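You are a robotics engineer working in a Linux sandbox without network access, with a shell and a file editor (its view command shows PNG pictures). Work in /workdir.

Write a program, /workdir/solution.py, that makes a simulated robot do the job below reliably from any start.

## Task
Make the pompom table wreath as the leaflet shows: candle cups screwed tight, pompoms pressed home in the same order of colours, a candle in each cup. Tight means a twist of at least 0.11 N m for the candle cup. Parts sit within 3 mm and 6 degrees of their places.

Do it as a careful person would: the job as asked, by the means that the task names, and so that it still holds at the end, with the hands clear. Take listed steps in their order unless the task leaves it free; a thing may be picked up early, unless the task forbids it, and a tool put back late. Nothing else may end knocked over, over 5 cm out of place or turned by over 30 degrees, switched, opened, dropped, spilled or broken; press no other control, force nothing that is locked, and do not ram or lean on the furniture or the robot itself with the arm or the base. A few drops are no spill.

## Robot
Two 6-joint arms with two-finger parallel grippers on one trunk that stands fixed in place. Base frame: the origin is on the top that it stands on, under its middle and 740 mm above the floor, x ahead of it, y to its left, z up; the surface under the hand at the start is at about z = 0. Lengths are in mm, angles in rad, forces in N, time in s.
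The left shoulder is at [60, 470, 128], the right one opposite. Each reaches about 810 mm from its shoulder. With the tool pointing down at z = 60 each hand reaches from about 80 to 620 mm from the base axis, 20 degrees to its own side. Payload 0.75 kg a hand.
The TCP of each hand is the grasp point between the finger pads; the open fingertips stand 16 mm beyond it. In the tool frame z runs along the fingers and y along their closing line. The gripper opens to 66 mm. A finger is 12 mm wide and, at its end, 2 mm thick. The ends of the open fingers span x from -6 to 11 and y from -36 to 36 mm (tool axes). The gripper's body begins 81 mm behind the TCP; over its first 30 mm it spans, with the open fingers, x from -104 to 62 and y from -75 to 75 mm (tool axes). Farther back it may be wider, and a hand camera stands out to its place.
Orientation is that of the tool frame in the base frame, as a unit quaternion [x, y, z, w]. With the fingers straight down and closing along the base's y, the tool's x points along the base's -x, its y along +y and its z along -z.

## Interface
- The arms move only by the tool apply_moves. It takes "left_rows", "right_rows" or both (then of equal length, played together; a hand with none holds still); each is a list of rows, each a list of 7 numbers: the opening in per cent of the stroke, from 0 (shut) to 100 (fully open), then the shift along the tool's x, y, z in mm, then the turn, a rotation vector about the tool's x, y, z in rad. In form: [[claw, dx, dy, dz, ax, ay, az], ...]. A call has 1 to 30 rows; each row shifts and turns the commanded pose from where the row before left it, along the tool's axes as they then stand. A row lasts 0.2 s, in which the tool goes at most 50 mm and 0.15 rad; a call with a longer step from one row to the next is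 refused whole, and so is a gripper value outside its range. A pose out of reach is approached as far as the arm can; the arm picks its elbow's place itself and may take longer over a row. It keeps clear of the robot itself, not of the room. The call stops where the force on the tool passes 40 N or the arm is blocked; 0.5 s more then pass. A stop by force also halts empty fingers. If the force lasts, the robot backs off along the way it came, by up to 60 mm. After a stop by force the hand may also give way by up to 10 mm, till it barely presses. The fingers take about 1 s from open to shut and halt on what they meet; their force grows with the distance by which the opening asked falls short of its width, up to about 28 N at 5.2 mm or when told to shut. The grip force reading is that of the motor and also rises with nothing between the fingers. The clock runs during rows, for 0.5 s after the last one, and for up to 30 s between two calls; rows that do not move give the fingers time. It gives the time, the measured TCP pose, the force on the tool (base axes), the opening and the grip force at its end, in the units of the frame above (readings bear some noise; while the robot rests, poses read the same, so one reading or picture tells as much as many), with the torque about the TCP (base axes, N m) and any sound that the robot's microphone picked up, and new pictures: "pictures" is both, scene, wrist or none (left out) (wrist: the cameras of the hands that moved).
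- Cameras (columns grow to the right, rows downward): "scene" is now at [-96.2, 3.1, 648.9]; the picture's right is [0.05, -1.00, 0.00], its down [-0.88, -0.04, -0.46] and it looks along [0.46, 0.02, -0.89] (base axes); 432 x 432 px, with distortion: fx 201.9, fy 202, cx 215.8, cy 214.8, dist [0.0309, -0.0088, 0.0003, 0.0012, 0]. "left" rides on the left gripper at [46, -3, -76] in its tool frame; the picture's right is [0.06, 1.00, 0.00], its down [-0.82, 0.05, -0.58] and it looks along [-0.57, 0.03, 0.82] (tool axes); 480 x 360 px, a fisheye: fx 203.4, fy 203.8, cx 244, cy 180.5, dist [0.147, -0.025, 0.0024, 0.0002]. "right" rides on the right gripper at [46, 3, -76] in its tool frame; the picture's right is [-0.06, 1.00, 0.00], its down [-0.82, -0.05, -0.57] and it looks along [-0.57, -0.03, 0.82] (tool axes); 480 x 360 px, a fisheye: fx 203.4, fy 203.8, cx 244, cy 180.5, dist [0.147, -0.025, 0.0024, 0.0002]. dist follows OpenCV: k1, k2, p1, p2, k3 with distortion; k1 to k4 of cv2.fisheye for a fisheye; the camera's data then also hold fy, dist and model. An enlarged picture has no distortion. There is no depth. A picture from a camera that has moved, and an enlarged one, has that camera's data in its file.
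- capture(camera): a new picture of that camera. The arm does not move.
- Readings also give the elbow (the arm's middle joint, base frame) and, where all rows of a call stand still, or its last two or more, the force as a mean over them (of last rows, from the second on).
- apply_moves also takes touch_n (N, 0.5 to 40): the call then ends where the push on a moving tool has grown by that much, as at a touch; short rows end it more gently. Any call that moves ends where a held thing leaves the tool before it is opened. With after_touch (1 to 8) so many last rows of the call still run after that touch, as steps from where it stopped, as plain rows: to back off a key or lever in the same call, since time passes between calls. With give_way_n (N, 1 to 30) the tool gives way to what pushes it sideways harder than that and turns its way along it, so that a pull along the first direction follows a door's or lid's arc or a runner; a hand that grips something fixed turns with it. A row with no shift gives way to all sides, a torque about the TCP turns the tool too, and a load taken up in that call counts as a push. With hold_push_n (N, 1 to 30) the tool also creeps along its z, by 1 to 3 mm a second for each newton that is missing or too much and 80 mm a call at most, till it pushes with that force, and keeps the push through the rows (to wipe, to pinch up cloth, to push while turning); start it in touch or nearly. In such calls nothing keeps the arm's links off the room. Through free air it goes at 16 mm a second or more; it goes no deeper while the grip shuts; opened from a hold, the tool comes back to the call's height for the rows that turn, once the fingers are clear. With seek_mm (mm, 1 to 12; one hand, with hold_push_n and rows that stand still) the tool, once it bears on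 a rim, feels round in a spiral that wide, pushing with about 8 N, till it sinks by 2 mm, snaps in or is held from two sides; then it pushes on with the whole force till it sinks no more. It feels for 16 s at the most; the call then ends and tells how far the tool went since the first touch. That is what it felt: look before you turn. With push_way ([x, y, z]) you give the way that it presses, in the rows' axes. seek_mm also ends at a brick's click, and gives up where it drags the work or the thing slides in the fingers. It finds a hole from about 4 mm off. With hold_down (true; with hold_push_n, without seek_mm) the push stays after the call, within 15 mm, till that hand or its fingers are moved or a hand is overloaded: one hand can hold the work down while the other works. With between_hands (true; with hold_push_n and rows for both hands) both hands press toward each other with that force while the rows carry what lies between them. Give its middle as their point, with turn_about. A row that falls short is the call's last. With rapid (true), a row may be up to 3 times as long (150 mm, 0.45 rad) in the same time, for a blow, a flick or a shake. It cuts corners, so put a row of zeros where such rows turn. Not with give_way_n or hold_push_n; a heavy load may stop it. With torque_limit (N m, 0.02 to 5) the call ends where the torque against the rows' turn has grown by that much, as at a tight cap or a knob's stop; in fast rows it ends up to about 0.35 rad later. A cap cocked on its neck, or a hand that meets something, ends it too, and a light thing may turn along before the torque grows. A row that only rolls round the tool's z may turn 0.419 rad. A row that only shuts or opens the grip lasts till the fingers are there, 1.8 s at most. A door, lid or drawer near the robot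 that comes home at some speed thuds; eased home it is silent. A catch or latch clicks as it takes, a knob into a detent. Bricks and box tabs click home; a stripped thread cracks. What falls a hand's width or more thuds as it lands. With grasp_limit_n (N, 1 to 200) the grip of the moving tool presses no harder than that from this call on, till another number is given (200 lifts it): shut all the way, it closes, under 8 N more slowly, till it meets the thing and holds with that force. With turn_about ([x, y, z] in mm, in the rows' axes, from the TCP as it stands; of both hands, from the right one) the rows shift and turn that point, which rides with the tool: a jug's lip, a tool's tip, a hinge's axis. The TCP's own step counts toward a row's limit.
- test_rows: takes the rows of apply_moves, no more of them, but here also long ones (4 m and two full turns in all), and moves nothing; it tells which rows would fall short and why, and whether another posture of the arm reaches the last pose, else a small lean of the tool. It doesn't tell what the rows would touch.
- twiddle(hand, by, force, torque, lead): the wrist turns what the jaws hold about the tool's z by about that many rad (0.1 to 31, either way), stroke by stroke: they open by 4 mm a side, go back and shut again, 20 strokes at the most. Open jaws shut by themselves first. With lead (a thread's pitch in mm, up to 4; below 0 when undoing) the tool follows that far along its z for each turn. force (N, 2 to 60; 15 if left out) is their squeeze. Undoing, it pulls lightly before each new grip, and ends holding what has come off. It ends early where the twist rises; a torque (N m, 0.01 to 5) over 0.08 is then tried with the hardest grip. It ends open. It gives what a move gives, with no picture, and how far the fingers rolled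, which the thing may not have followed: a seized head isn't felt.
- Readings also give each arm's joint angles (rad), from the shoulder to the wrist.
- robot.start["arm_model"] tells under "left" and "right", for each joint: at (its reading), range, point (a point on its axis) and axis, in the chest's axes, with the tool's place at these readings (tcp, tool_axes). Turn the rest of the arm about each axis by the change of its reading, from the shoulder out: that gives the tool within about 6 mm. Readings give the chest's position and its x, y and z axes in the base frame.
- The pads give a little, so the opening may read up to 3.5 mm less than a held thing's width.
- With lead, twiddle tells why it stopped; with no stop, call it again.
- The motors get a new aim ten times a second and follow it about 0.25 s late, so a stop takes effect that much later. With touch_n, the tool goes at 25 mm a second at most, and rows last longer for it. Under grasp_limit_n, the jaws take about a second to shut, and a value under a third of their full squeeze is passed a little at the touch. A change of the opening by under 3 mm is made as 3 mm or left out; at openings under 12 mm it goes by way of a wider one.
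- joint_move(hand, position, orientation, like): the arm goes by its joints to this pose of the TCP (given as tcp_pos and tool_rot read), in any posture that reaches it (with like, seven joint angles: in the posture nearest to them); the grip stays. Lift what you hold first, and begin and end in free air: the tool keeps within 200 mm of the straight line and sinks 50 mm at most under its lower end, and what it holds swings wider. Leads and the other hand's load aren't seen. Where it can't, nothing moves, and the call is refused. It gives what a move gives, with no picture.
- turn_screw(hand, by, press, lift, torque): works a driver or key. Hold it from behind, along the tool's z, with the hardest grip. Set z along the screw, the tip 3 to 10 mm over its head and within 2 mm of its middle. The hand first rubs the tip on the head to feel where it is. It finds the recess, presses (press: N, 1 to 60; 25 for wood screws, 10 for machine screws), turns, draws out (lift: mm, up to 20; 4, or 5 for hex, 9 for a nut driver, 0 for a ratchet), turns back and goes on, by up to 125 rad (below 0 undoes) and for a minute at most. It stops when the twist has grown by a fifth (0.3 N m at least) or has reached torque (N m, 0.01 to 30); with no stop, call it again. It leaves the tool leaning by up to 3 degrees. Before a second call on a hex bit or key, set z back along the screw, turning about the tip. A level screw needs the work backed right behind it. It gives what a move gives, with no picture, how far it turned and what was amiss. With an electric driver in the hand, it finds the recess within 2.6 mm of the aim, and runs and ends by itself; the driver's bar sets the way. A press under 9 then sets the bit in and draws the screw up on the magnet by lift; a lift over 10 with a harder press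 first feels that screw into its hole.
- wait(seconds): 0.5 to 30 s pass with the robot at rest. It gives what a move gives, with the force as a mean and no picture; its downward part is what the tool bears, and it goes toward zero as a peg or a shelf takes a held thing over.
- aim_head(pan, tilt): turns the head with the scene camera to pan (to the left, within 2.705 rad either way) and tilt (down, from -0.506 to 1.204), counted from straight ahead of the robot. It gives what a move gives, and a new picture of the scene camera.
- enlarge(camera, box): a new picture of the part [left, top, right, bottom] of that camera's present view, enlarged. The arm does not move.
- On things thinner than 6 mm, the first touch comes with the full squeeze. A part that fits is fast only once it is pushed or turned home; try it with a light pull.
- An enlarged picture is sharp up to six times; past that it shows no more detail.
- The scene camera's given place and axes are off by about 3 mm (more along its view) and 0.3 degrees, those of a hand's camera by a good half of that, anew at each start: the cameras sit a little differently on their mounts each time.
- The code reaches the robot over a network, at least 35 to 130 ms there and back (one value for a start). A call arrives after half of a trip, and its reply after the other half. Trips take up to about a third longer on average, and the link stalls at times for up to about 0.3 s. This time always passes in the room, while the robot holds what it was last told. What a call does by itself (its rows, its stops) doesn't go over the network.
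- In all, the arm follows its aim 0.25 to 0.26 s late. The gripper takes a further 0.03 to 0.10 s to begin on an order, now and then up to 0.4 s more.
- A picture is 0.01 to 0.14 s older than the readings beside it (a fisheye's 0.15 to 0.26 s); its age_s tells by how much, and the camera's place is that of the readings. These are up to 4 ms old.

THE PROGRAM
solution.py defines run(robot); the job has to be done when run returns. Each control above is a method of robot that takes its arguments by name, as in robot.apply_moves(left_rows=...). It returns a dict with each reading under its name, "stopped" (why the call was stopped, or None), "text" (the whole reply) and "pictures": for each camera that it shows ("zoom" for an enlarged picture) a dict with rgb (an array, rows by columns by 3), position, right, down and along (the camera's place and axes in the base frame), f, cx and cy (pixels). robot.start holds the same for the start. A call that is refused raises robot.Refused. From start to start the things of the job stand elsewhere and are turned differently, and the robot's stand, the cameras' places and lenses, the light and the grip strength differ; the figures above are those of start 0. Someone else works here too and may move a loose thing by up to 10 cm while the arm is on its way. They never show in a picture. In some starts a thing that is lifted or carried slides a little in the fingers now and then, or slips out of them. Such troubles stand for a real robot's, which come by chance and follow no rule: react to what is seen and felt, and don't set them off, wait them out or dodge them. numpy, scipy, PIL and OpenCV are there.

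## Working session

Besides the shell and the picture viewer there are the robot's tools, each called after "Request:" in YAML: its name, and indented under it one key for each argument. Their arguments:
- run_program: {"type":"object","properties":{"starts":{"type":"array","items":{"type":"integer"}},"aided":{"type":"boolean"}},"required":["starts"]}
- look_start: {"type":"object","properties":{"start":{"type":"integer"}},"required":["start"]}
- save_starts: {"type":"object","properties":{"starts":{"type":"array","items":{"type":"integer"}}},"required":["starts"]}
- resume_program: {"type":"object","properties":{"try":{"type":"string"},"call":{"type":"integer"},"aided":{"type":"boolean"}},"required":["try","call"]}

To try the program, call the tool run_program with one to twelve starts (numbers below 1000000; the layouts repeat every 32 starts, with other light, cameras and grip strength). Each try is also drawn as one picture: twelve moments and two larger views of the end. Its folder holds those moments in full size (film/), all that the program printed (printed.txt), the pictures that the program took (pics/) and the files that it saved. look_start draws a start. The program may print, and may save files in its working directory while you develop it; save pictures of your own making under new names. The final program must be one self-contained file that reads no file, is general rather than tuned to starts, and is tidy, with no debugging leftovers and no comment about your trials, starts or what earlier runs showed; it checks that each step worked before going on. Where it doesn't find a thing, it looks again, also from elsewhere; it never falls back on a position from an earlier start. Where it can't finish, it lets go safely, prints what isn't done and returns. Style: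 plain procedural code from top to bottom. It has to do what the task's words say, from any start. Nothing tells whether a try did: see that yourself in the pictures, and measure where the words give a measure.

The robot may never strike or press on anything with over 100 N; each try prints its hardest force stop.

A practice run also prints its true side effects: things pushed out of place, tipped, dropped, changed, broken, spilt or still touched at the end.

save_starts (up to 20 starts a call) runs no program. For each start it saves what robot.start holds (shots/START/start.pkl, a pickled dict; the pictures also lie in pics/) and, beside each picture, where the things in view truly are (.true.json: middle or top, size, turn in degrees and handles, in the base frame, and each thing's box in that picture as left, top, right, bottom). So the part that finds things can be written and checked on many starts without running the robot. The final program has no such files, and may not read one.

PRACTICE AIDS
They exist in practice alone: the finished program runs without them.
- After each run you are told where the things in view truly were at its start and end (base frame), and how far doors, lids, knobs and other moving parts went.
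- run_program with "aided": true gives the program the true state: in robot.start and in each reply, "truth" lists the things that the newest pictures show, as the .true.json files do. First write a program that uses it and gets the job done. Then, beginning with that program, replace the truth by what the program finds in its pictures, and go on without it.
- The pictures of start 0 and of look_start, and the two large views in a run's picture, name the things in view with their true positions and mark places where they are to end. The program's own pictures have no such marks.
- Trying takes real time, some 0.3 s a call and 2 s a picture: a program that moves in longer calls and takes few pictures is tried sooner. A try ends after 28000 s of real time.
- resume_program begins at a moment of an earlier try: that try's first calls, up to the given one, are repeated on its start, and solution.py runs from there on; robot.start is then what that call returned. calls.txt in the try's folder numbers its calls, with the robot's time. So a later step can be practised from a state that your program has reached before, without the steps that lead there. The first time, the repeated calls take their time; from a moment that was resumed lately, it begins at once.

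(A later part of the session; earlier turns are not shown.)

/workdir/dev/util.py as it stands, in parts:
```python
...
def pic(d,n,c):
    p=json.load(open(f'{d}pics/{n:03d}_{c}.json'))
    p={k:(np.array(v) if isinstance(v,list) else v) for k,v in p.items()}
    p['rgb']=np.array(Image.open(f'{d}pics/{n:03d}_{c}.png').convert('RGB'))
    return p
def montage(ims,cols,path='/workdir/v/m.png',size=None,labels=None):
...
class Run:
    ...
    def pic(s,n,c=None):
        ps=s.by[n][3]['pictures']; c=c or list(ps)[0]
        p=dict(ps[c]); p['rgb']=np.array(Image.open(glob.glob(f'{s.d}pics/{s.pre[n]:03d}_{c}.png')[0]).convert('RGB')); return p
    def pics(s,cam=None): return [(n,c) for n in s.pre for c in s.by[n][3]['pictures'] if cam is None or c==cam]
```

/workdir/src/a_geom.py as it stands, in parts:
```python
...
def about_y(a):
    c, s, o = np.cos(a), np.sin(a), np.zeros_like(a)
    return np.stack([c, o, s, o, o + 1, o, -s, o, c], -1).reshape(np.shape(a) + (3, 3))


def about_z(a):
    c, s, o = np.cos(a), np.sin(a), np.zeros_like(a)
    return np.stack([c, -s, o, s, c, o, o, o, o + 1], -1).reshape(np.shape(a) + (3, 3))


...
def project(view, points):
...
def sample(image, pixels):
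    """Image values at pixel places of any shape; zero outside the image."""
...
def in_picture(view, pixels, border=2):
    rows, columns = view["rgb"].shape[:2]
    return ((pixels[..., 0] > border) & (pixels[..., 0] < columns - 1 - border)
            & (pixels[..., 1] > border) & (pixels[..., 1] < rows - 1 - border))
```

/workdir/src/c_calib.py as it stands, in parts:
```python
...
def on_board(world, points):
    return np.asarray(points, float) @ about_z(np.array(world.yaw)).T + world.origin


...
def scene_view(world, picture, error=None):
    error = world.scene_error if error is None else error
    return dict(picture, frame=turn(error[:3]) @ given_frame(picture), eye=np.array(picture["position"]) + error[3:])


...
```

View /workdir/v/m.png

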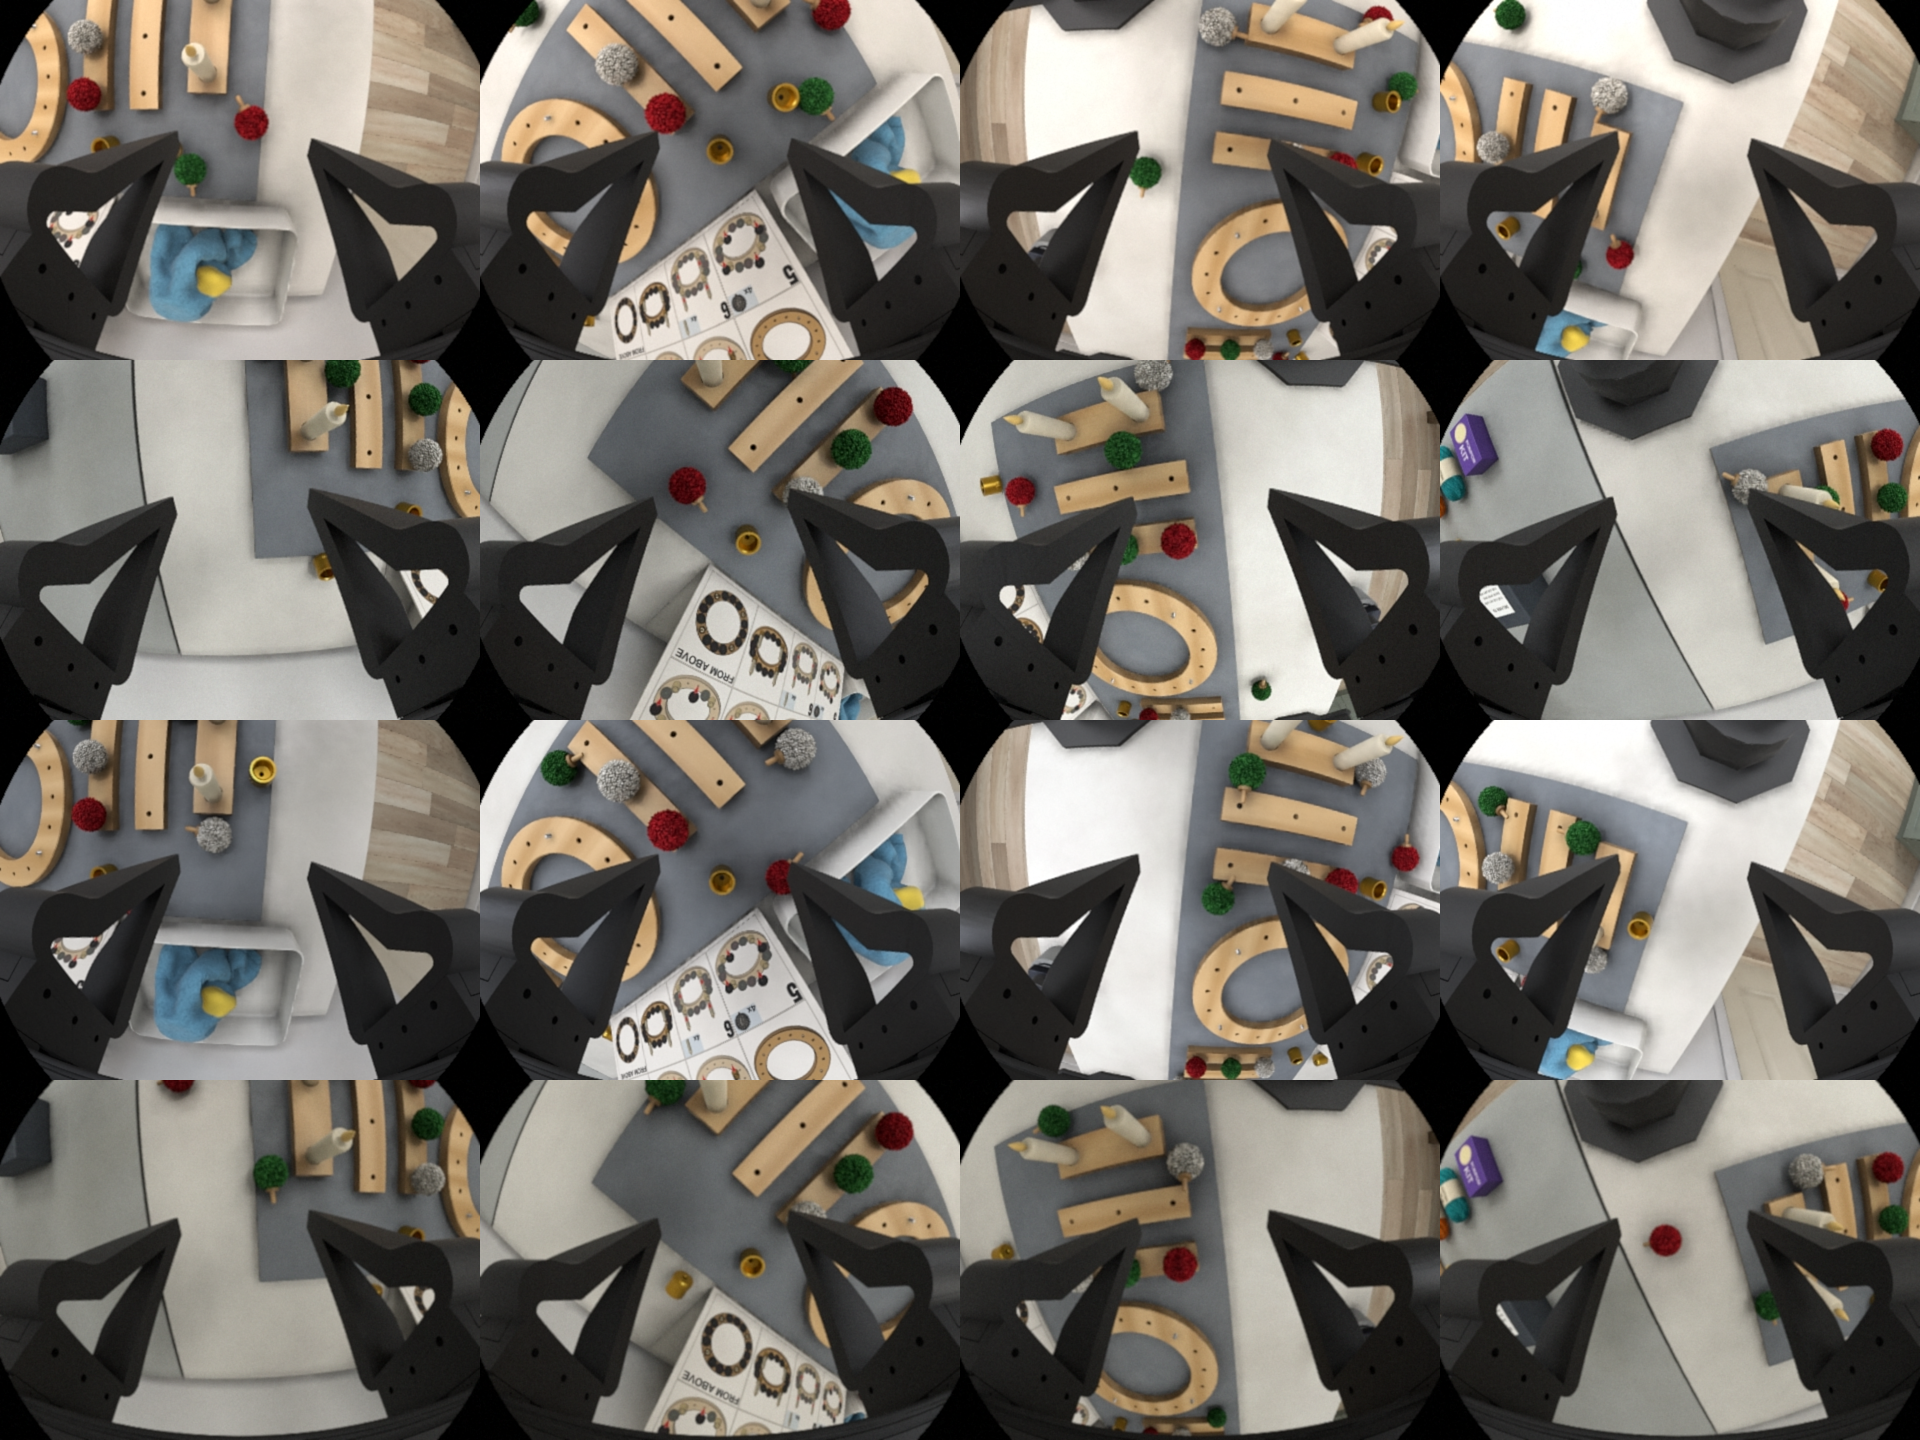

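```bash
cd /workdir && cat > t1.py <<'E'
import sys; sys.path.insert(0,'dev')
from util import *
import os
for d in ['009_start0','010_start0','011_start1','012_start0','012_start1']:
    r=Run(d); print(d,[(n,c[0]) for n,c in r.pics() if n>20])
for s in [3,8,17,20,27,41,118,152,190,224]:
    r=Run(f'013_start{s}'); print(s, r.log[-1][3].get('clock'), round(r.log[-1][4]), end='; ')
E
python3 t1.py
```

```text
009_start0 [(22, 'l'), (25, 'l'), (27, 'l'), (28, 'l'), (29, 'l'), (34, 'z'), (38, 'z'), (40, 'z'), (42, 'z'), (45, 'l'), (47, 'l'), (50, 'l'), (52, 'l'), (53, 'l'), (54, 'l'), (59, 'z'), (66, 'z'), (73, 'z'), (77, 'z'), (84, 'z'), (86, 'l'), (89, 'r'), (95, 'r'), (97, 'r'), (98, 'r'), (99, 'r'), (104, 'z'), (108, 'z'), (114, 'z'), (120, 'z'), (126, 'z'), (132, 'z'), (138, 'z'), (144, 'z'), (150, 'z'), (156, 'z'), (160, 'r'), (162, 'r'), (165, 'r'), (167, 'r'), (168, 'r'), (169, 'r'), (174, 'z'), (178, 'z'), (180, 'z')]
010_start0 [(22, 'l'), (26, 'l'), (28, 'l'), (29, 'l'), (30, 'l'), (46, 'z'), (49, 'z'), (55, 'z'), (61, 'z'), (66, 'z'), (73, 'z'), (78, 'z'), (88, 'z'), (90, 'l'), (93, 'r'), (99, 'r'), (101, 'r'), (102, 'r'), (103, 'r'), (110, 'z'), (112, 'z'), (118, 'z'), (124, 'z'), (130, 'z'), (136, 'z'), (142, 'z'), (148, 'z'), (154, 'z'), (160, 'z'), (166, 'z'), (173, 'z'), (182, 'z'), (184, 'r'), (186, 'r'), (192, 'r'), (194, 'r')]
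011_start1 [(22, 'l'), (27, 'l'), (29, 'l'), (30, 'l'), (31, 'l'), (36, 'z'), (39, 'z'), (45, 'z'), (51, 'z'), (57, 'z'), (64, 'z'), (75, 'z'), (90, 'z'), (92, 'l'), (95, 'r'), (101, 'r'), (103, 'r'), (104, 'r'), (105, 'r'), (109, 'z'), (112, 'z'), (118, 'z'), (124, 'z'), (130, 'z'), (136, 'z'), (142, 'z'), (151, 'z'), (154, 'z'), (156, 'r'), (158, 'r'), (163, 'r'), (165, 'r'), (167, 'r'), (168, 'z')]
012_start0 [(21, 'z'), (23, 'r'), (29, 'r'), (31, 'r'), (33, 'r'), (34, 'z'), (44, 'z'), (46, 'z'), (49, 'r'), (50, 'z'), (60, 'z'), (62, 'z'), (65, 'r'), (66, 'z'), (75, 'z'), (77, 'r'), (80, 'l'), (82, 'l'), (84, 'l'), (86, 'l'), (87, 'z'), (97, 'z'), (99, 'z'), (102, 'l'), (103, 'z'), (112, 'l'), (113, 'z'), (123, 'z'), (125, 'l')]
012_start1 [(21, 'z'), (23, 'r'), (25, 'r'), (27, 'r'), (29, 'r'), (30, 'z'), (39, 'z'), (41, 'z'), (44, 'r'), (45, 'z'), (53, 'z'), (55, 'z'), (58, 'r'), (59, 'z'), (68, 'z'), (70, 'r'), (73, 'l'), (77, 'l'), (79, 'l'), (81, 'l'), (82, 'z'), (91, 'z'), (93, 'z'), (96, 'l'), (97, 'z'), (106, 'z'), (108, 'z'), (111, 'l'), (112, 'z'), (121, 'z'), (123, 'l')]
3 77.7 124; 8 78.6 120; 17 77.4 125; 20 76.2 119; 27 75.7 121; 41 76.7 128; 118 78.3 125; 152 76.4 123; 190 78.5 128; 224 76.0 121; 
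```

```bash
cd /workdir && cat > t1.py <<'E'
import sys; sys.path.insert(0,'dev')
from util import *
L=[('009_start0',n) for n in (22,28,34,47,53,59,162,168,174)]+[('012_start0',n) for n in (31,34,84,87,113)]+[('011_start1',n) for n in (29,36)]
montage([Run(d).pic(n)['rgb'] for d,n in L],4,labels=[f'{d} {n}' for d,n in L])
E
python3 t1.py
```

```text
(no output)
```

View /workdir/v/m.png

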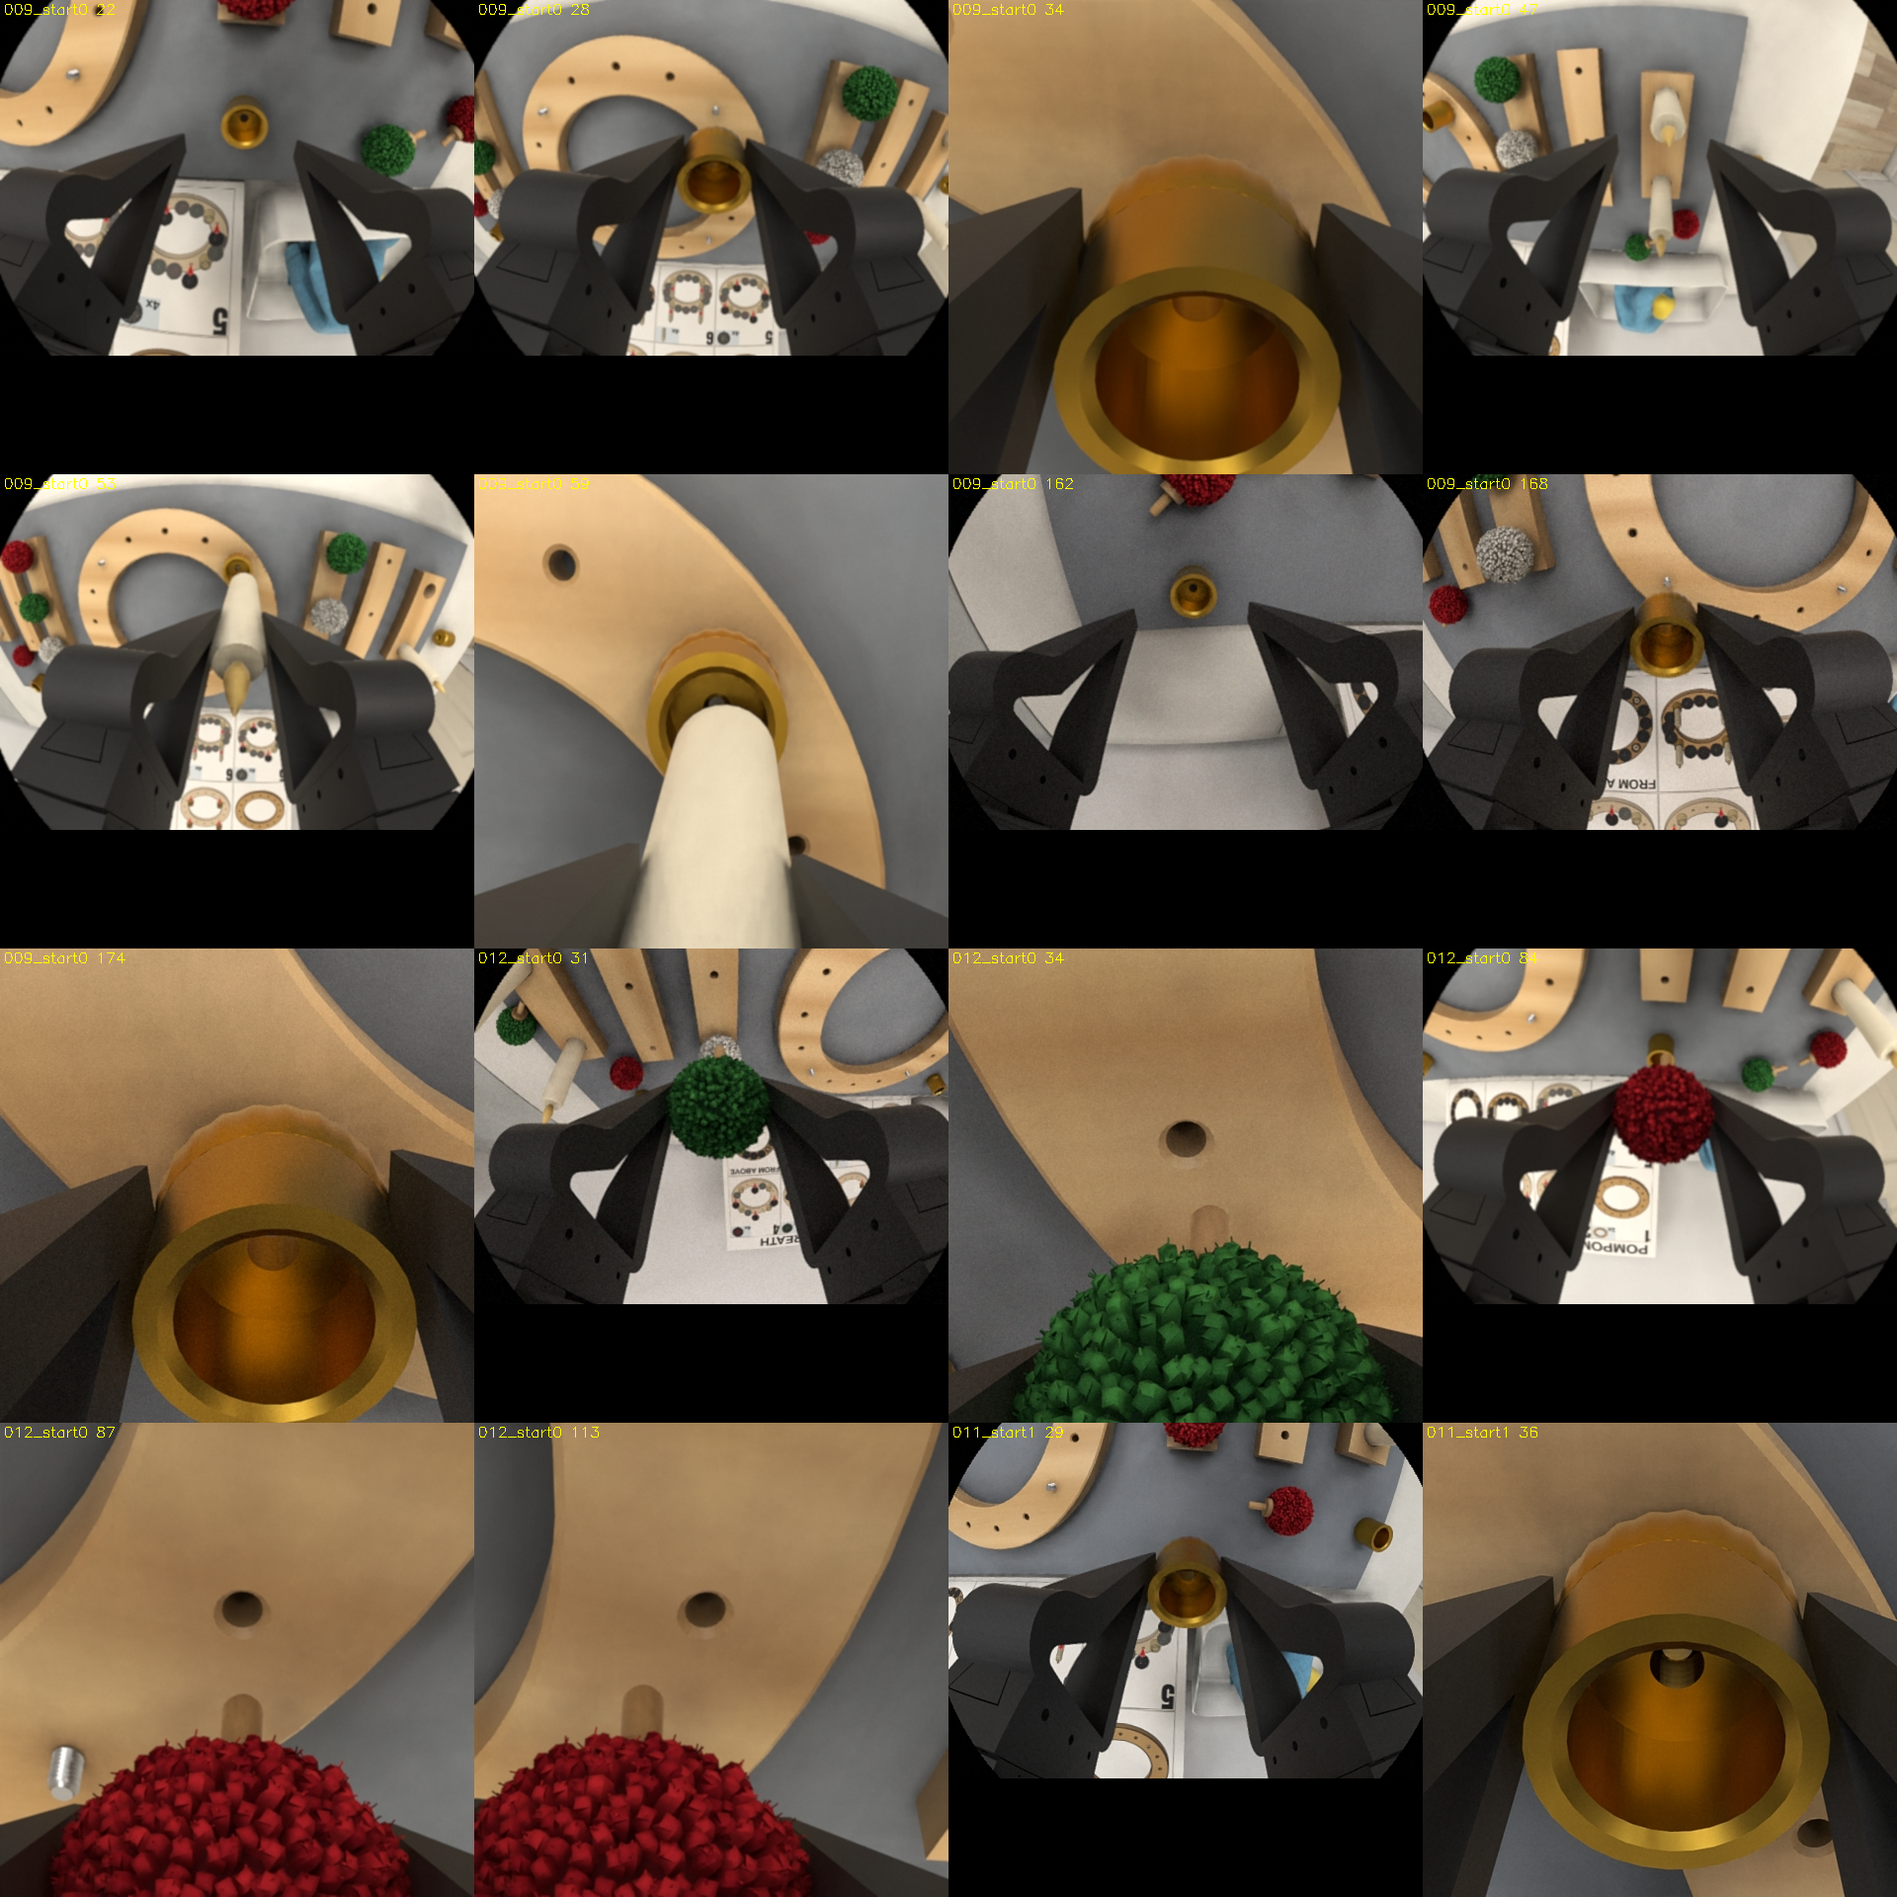

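```bash
cd /workdir && cat > dev/surv.py <<'E'
import sys; sys.path.insert(0,'/workdir/dev')
from util import *
import glob
def dbg(*a): pass
for f in sorted(glob.glob('/workdir/src/*.py')): exec(compile(open(f).read(), f, 'exec'))
S=[3,8,17,20,27,41,118,152,190,224]
def load(s):
    r=Run(f'013_start{s}'); st=pickle.load(open(r.d+'state.pkl','rb'))
    world=SimpleNamespace(origin=st['origin'],yaw=st['yaw'],ring=st['ring'],scene_error=st['scene_error'])
    world.scene=scene_view(world,r.pic(5))
    V={n:scene_view(world,r.pic(n)) for n in (6,7,8,21,22,23,24,25)}
    for n,h,f,e in st['views']: V[n]=dict(r.pic(n),frame=f,eye=e)
    cy=r.by[0][3]['truth']; cy=[t['centre'][1] for t in cy if 'battery' in t['name']]; cy=max(cy)-365
    world.true_origin=np.array([384,cy,0.])
    def truth(n):
        out=[]
        for t in r.by[n][3]['truth']:
            t=dict(t); t['c']=on_board(world,np.array(t['centre'])-world.true_origin); out.append(t)
        return out
    return r,world,V,truth
E
cat > t1.py <<'E'
exec(open('dev/surv.py').read())
def ch(c): c=np.asarray(c,float)+4; return np.round([np.log(c[...,0]/c[...,1]),np.log(c[...,2]/c[...,1])],2)
for s in S:
    r,w,V,truth=load(s); print(s,np.round(w.origin-w.true_origin,1),round(w.yaw*57.3,2))
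    for n in (22,25,27,28,32,33):
        v=V[n]; out=[]
        for name,pts in (('mat',on_board(w,[[x,y,9] for x in (-160,-140,0,20,100,140) for y in (-240,-160,160,240,0,30,-320,320)])),('tab',np.array([[x,y,0] for x in (150,170,190) for y in (-300,-200,-100,100,200,300)]+[[x,y,0] for x in (300,400,500) for y in (-550,550)])),('wood',on_board(w,[[x,y,28] for x in (-80,0,-100,20) for y in (-280,280)]))):
            px=project(v,pts); c=sample(v['rgb'],px)[in_picture(v,px)]; c=c[c.max(1)>60]
            if len(c): m=np.median(c,0); out.append(f'{name} {int(m[1])} {ch(m)}')
        print('  ',n,*out)
E
python3 t1.py
```

```text
3 [-1.6 -4.8  0. ] 0.09
   22 mat 115 [-0.03  0.02] tab 221 [ 0.   -0.05] wood 166 [ 0.18 -0.33]
   25 mat 108 [-0.02 -0.01] tab 207 [ 0.01 -0.06] wood 160 [ 0.19 -0.35]
   27 mat 110 [0.01 0.03] tab 253 [ 0. -0.] wood 213 [ 0.14 -0.24]
   28 mat 127 [-0.01 -0.05] tab 254 [-0.   -0.03] wood 166 [ 0.18 -0.32]
   32 mat 109 [-0.01 -0.  ] tab 226 [ 0.02 -0.04] wood 166 [ 0.17 -0.29]
   33 mat 100 [-0.03 -0.02] tab 192 [ 0.02 -0.04] wood 132 [ 0.18 -0.29]
8 [-2.6 -3.1  0. ] -0.15
   22 mat 120 [0.01 0.  ] tab 230 [ 0.05 -0.06] wood 178 [ 0.2  -0.33]
   25 mat 121 [0.02 0.01] tab 219 [ 0.06 -0.06] wood 167 [ 0.23 -0.34]
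   27 mat 92 [0.01 0.03] tab 207 [ 0.03 -0.04] wood 149 [ 0.19 -0.27]
   28 mat 106 [ 0.   -0.02] tab 196 [ 0.03 -0.04] wood 146 [ 0.2  -0.33]
   32 mat 127 [ 0.07 -0.03] tab 254 [ 0.   -0.04] wood 194 [ 0.2  -0.27]
   33 mat 114 [ 0.   -0.03] tab 207 [ 0.04 -0.06] wood 140 [ 0.22 -0.36]
17 [ 1.3 -1.6  0. ] -0.13
   22 mat 102 [0.06 0.01] tab 185 [ 0.05 -0.07] wood 162 [ 0.2  -0.34]
   25 mat 103 [0.   0.02] tab 196 [ 0.05 -0.06] wood 153 [ 0.22 -0.36]
   27 mat 109 [0.03 0.02] tab 246 [ 0.03 -0.04] wood 180 [ 0.19 -0.27]
   28 mat 115 [ 0.01 -0.02] tab 225 [ 0.03 -0.05] wood 168 [ 0.2  -0.33]
   32 mat 111 [-0.04 -0.05] tab 203 [ 0.01 -0.03] wood 155 [ 0.16 -0.26]
   33 mat 123 [ 0.   -0.01] tab 231 [ 0.01 -0.03] wood 150 [ 0.19 -0.33]
20 [-2.8  2.9  0. ] 0.03
   22 mat 99 [ 0.05 -0.06] tab 209 [ 0.08 -0.11] wood 158 [ 0.25 -0.39]
   25 mat 100 [ 0.03 -0.06] tab 194 [ 0.09 -0.11] wood 148 [ 0.26 -0.4 ]
   27 mat 99 [0.04 0.01] tab 211 [ 0.05 -0.05] wood 156 [ 0.21 -0.28]
   28 mat 108 [ 0.04 -0.03] tab 203 [ 0.05 -0.05] wood 151 [ 0.23 -0.33]
   32 mat 118 [-0.03  0.  ] tab 221 [-0.02 -0.02] wood 155 [ 0.14 -0.21]
   33 mat 116 [-0.05 -0.05] tab 214 [-0.02 -0.02] wood 134 [ 0.14 -0.28]
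27 [1.6 4.4 0. ] 0.18
   22 mat 104 [0.04 0.02] tab 220 [ 0.02 -0.05] wood 166 [ 0.18 -0.33]
   25 mat 111 [-0.03  0.03] tab 202 [ 0.02 -0.05] wood 162 [ 0.2  -0.34]
   27 mat 105 [-0.04  0.03] tab 232 [ 0.01 -0.01] wood 167 [ 0.16 -0.25]
   28 mat 116 [-0.02  0.02] tab 231 [ 0.01 -0.01] wood 167 [ 0.18 -0.3 ]
   32 mat 101 [ 0.02 -0.01] tab 201 [ 0.02 -0.06] wood 154 [ 0.17 -0.29]
   33 mat 99 [-0.01 -0.06] tab 184 [ 0.02 -0.06] wood 124 [ 0.21 -0.37]
41 [-2.2  2.2  0. ] -0.25
   22 mat 106 [-0.    0.02] tab 220 [ 0.01 -0.06] wood 161 [ 0.18 -0.34]
   25 mat 109 [-0.02  0.  ] tab 199 [ 0.02 -0.06] wood 160 [ 0.19 -0.35]
   27 mat 98 [0.02 0.  ] tab 202 [ 0.04 -0.05] wood 159 [ 0.19 -0.29]
   28 mat 117 [ 0.02 -0.05] tab 215 [ 0.04 -0.05] wood 157 [ 0.22 -0.34]
   32 mat 112 [0.03 0.01] tab 224 [-0.   -0.03] wood 172 [ 0.15 -0.24]
   33 mat 109 [-0.04  0.  ] tab 206 [-0.   -0.03] wood 136 [ 0.18 -0.32]
118 [-0.8  1.8  0. ] 0.19
   22 mat 104 [0. 0.] tab 212 [ 0.04 -0.07] wood 155 [ 0.19 -0.35]
   25 mat 110 [-0.03  0.  ] tab 198 [ 0.04 -0.07] wood 113 [ 0.07 -0.51]
   27 mat 106 [0.02 0.02] tab 253 [ 0.   -0.02] wood 153 [ 0.19 -0.26]
   28 mat 115 [ 0.   -0.02] tab 228 [ 0.04 -0.05] wood 155 [ 0.18 -0.33]
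   32 mat 127 [0.01 0.03] tab 251 [ 0.02 -0.03] wood 155 [ 0.21 -0.3 ]
   33 mat 130 [ 0.03 -0.06] tab 243 [ 0.04 -0.04] wood 136 [ 0.23 -0.33]
152 [ 3. -6.  0.] -0.37
   22 mat 114 [-0.02  0.07] tab 222 [0.01 0.01] wood 172 [ 0.18 -0.26]
   25 mat 121 [-0.04  0.08] tab 209 [0.02 0.01] wood 165 [ 0.19 -0.28]
   27 mat 109 [-0.02  0.03] tab 241 [ 0.01 -0.03] wood 170 [ 0.17 -0.25]
   28 mat 124 [-0.02 -0.04] tab 229 [ 0.01 -0.03] wood 166 [ 0.19 -0.28]
   32 mat 114 [ 0.   -0.05] tab 213 [ 0.03 -0.04] wood 159 [ 0.2  -0.27]
   33 mat 120 [0.01 0.  ] tab 227 [ 0.04 -0.04] wood 151 [ 0.22 -0.33]
190 [6.3 4.7 0. ] -0.02
   22 mat 99 [0.   0.03] tab 175 [ 0.02 -0.05] wood 149 [ 0.18 -0.33]
   25 mat 100 [-0.02  0.02] tab 183 [ 0.03 -0.04] wood 145 [ 0.19 -0.34]
   27 mat 95 [-0.02  0.02] tab 212 [ 0.01 -0.03] wood 150 [ 0.17 -0.27]
   28 mat 105 [ 0.01 -0.02] tab 202 [ 0.02 -0.04] wood 152 [ 0.19 -0.34]
   32 mat 116 [ 0.03 -0.02] tab 232 [ 0.04 -0.06] wood 172 [ 0.2  -0.29]
   33 mat 119 [ 0.02 -0.06] tab 228 [ 0.04 -0.06] wood 154 [ 0.23 -0.36]
224 [-4.3 -1.2  0. ] 0.25
   22 mat 111 [0.   0.02] tab 221 [-0.01 -0.05] wood 170 [ 0.16 -0.32]
   25 mat 107 [-0.02  0.02] tab 200 [-0.01 -0.05] wood 160 [ 0.18 -0.33]
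   27 mat 94 [-0.01  0.03] tab 220 [-0.02 -0.03] wood 157 [ 0.14 -0.26]
   28 mat 98 [-0.07  0.  ] tab 195 [-0.03 -0.04] wood 142 [ 0.14 -0.31]
   32 mat 114 [ 0.   -0.04] tab 220 [ 0.02 -0.04] wood 168 [ 0.19 -0.26]
   33 mat 117 [ 0.02 -0.06] tab 218 [ 0.02 -0.04] wood 140 [ 0.21 -0.34]
```

```bash
cd /workdir && cat > t1.py <<'E'
exec(open('dev/surv.py').read())
def ramp(x,a,b): return np.clip((x-a)/(b-a),0,1)
def maps(rgb):
    L=np.log(cv2.GaussianBlur(rgb.astype(np.float32),(0,0),0.6)+10)
    a,b=L[...,0]-L[...,1],L[...,2]-L[...,1]
    red=ramp(a,0.3,0.6)*ramp(b,-0.55,-0.35)
    green=ramp(-a,0.1,0.3)*ramp(-b,0.05,0.2)
    brass=ramp(-b,0.42,0.68)*ramp(a,-0.05,0.08)
    g=L[...,1]; gx,gy=cv2.Sobel(g,-1,1,0)/8,cv2.Sobel(g,-1,0,1)/8
    xx,yy,xy=[cv2.GaussianBlur(m,(0,0),1.5) for m in (gx*gx,gy*gy,gx*gy)]
    lo=np.sqrt(np.maximum((xx+yy)/2-np.hypot((xx-yy)/2,xy),0))
    sil=ramp(lo,0.012,0.03)*ramp(np.abs(a)+np.abs(b),0.4,0.25)*ramp(g,3.9,4.3)
    return red,green,brass,sil,lo
ims=[]
for s,n in ((17,25),(27,27),(27,32),(8,33),(118,27),(20,23)):
    r,w,V,truth=load(s); v=V[n]; red,green,brass,sil,lo=maps(v['rgb'])
    ims+= [v['rgb'][:360], (np.clip(np.dstack([red+brass+sil,green+brass*0.7+sil,sil]),0,1)*255)[:360]]
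montage(ims,4)
E
python3 t1.py
```

```text
(no output)
```

View /workdir/v/m.png

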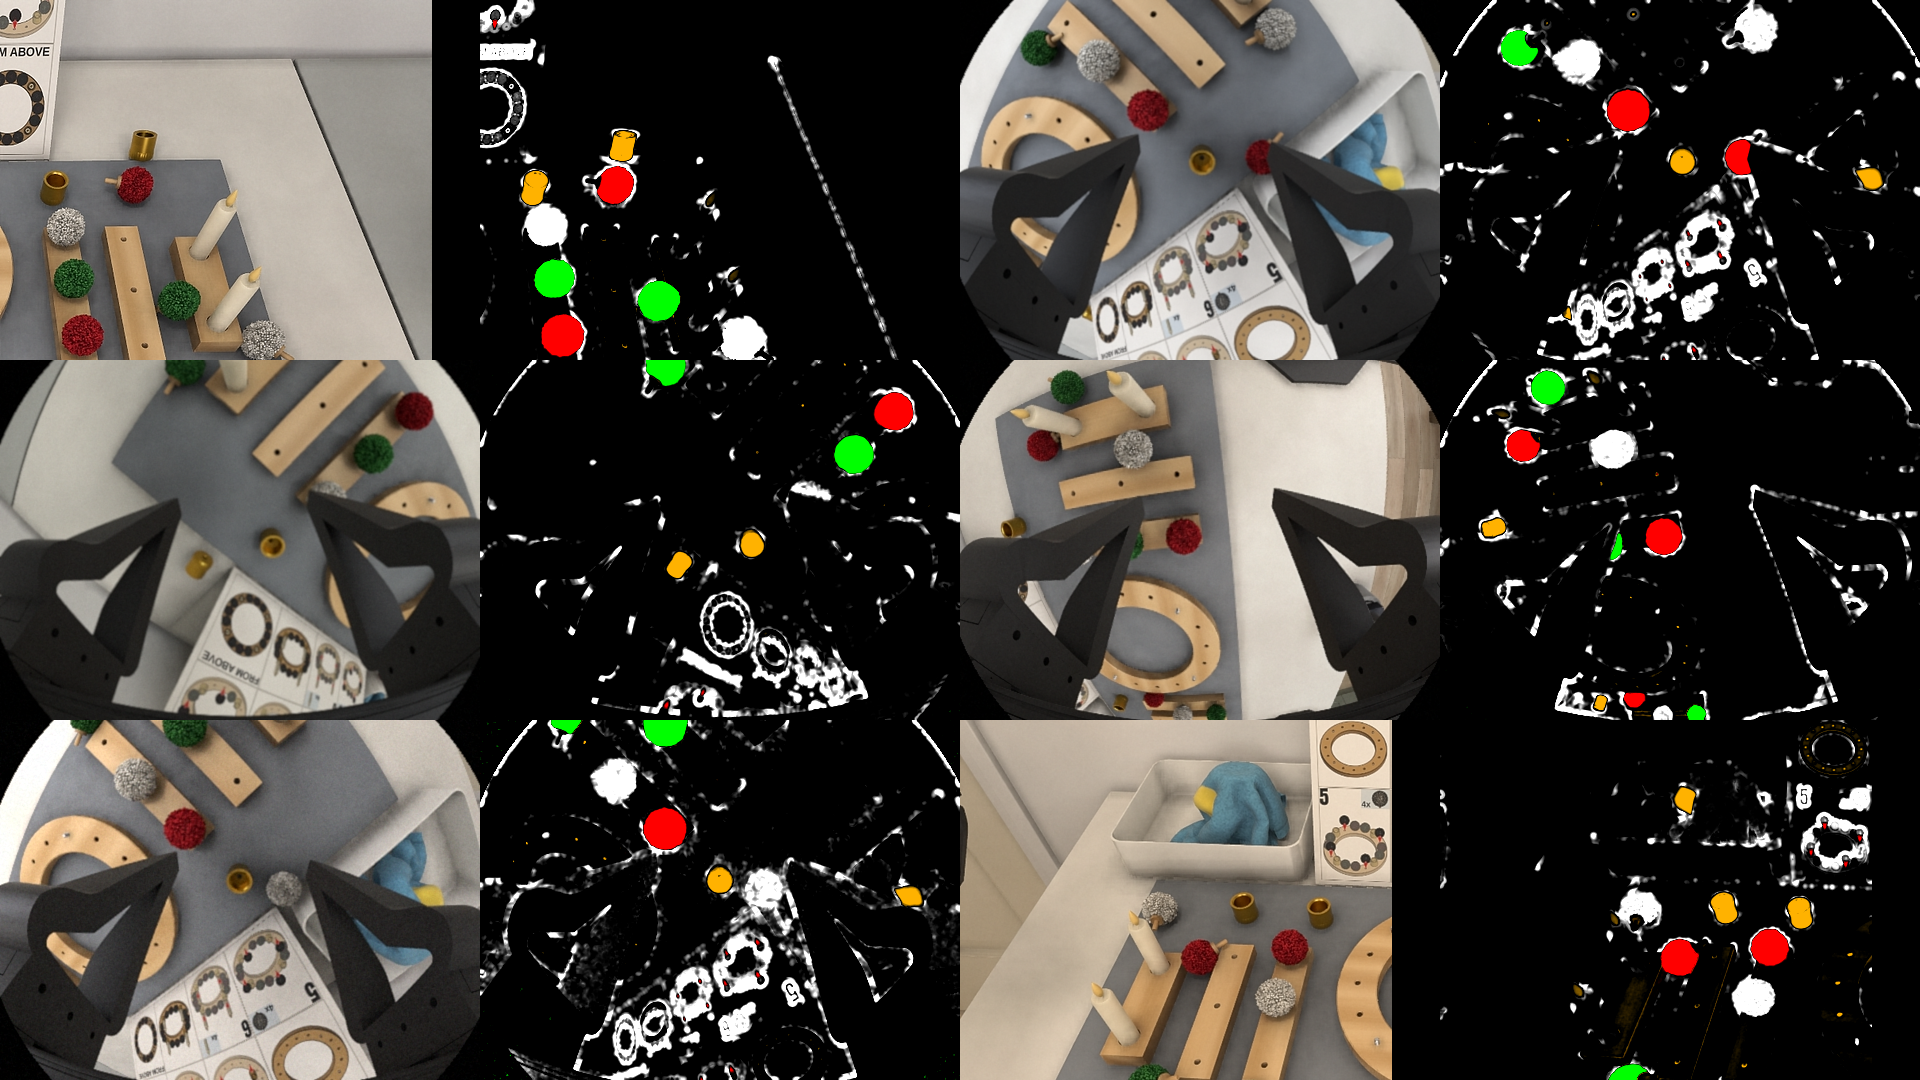

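```bash
cd /workdir && cat > t1.py <<'E'
exec(open('dev/surv.py').read())
import itertools
def wire(im,v,pts,col=(255,0,255)):
    for a,b in pts:
        p=project(v,np.linspace(a,b,30)); cv2.polylines(im,[np.round(p*2*8+4).astype(np.int32)],False,col,1,cv2.LINE_AA,3)
def box(c,h,R=np.eye(3)):
    C=[np.array(s) for s in itertools.product((-1,1),repeat=3)]
    return [(c+R@(a*h),c+R@(b*h)) for a in C for b in C if (a!=b).sum()==1 and a.sum()<b.sum()]
ims=[]
for s,ns in ((3,(21,23,27,29)),(17,(22,25,26,32))):
    r,w,V,truth=load(s)
    E=[]
    Rz=about_z(np.array(w.yaw))
    E+=box(on_board(w,[7.5,0,4.5]),[182.5,440,4.5],Rz)
    for y in (205,280,-205,-280): E+=box(on_board(w,[-40,y,18.5]),[95,18,9.5],Rz)
    for y in (365,-365): E+=box(on_board(w,[-40,y,21]),[75,22,12],Rz)
    fix=lambda p:on_board(w,np.array(p)-w.true_origin)
    E+=box(fix([635,25,135]),[2,220,142],Rz@about_y(np.array(0.3)))
    E+=box(fix([670,385,40]),[80,125,40],Rz)
    for sg in (1,-1): E+=box(fix([60,470*sg,10]),[102,102,10],Rz)
    E+=box(fix([380,0,-1]),[380,600,1],Rz)
    for n in ns:
        v=V[n]; im=cv2.resize(v['rgb'],None,fx=2,fy=2,interpolation=cv2.INTER_CUBIC); wire(im,v,E); ims.append(im[:720,:864] if im.shape[0]==720 else im[60:780])
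montage(ims[:4],2); montage(ims[4:],2,path='v/m2.png')
E
python3 t1.py
```

```text
(no output)
```

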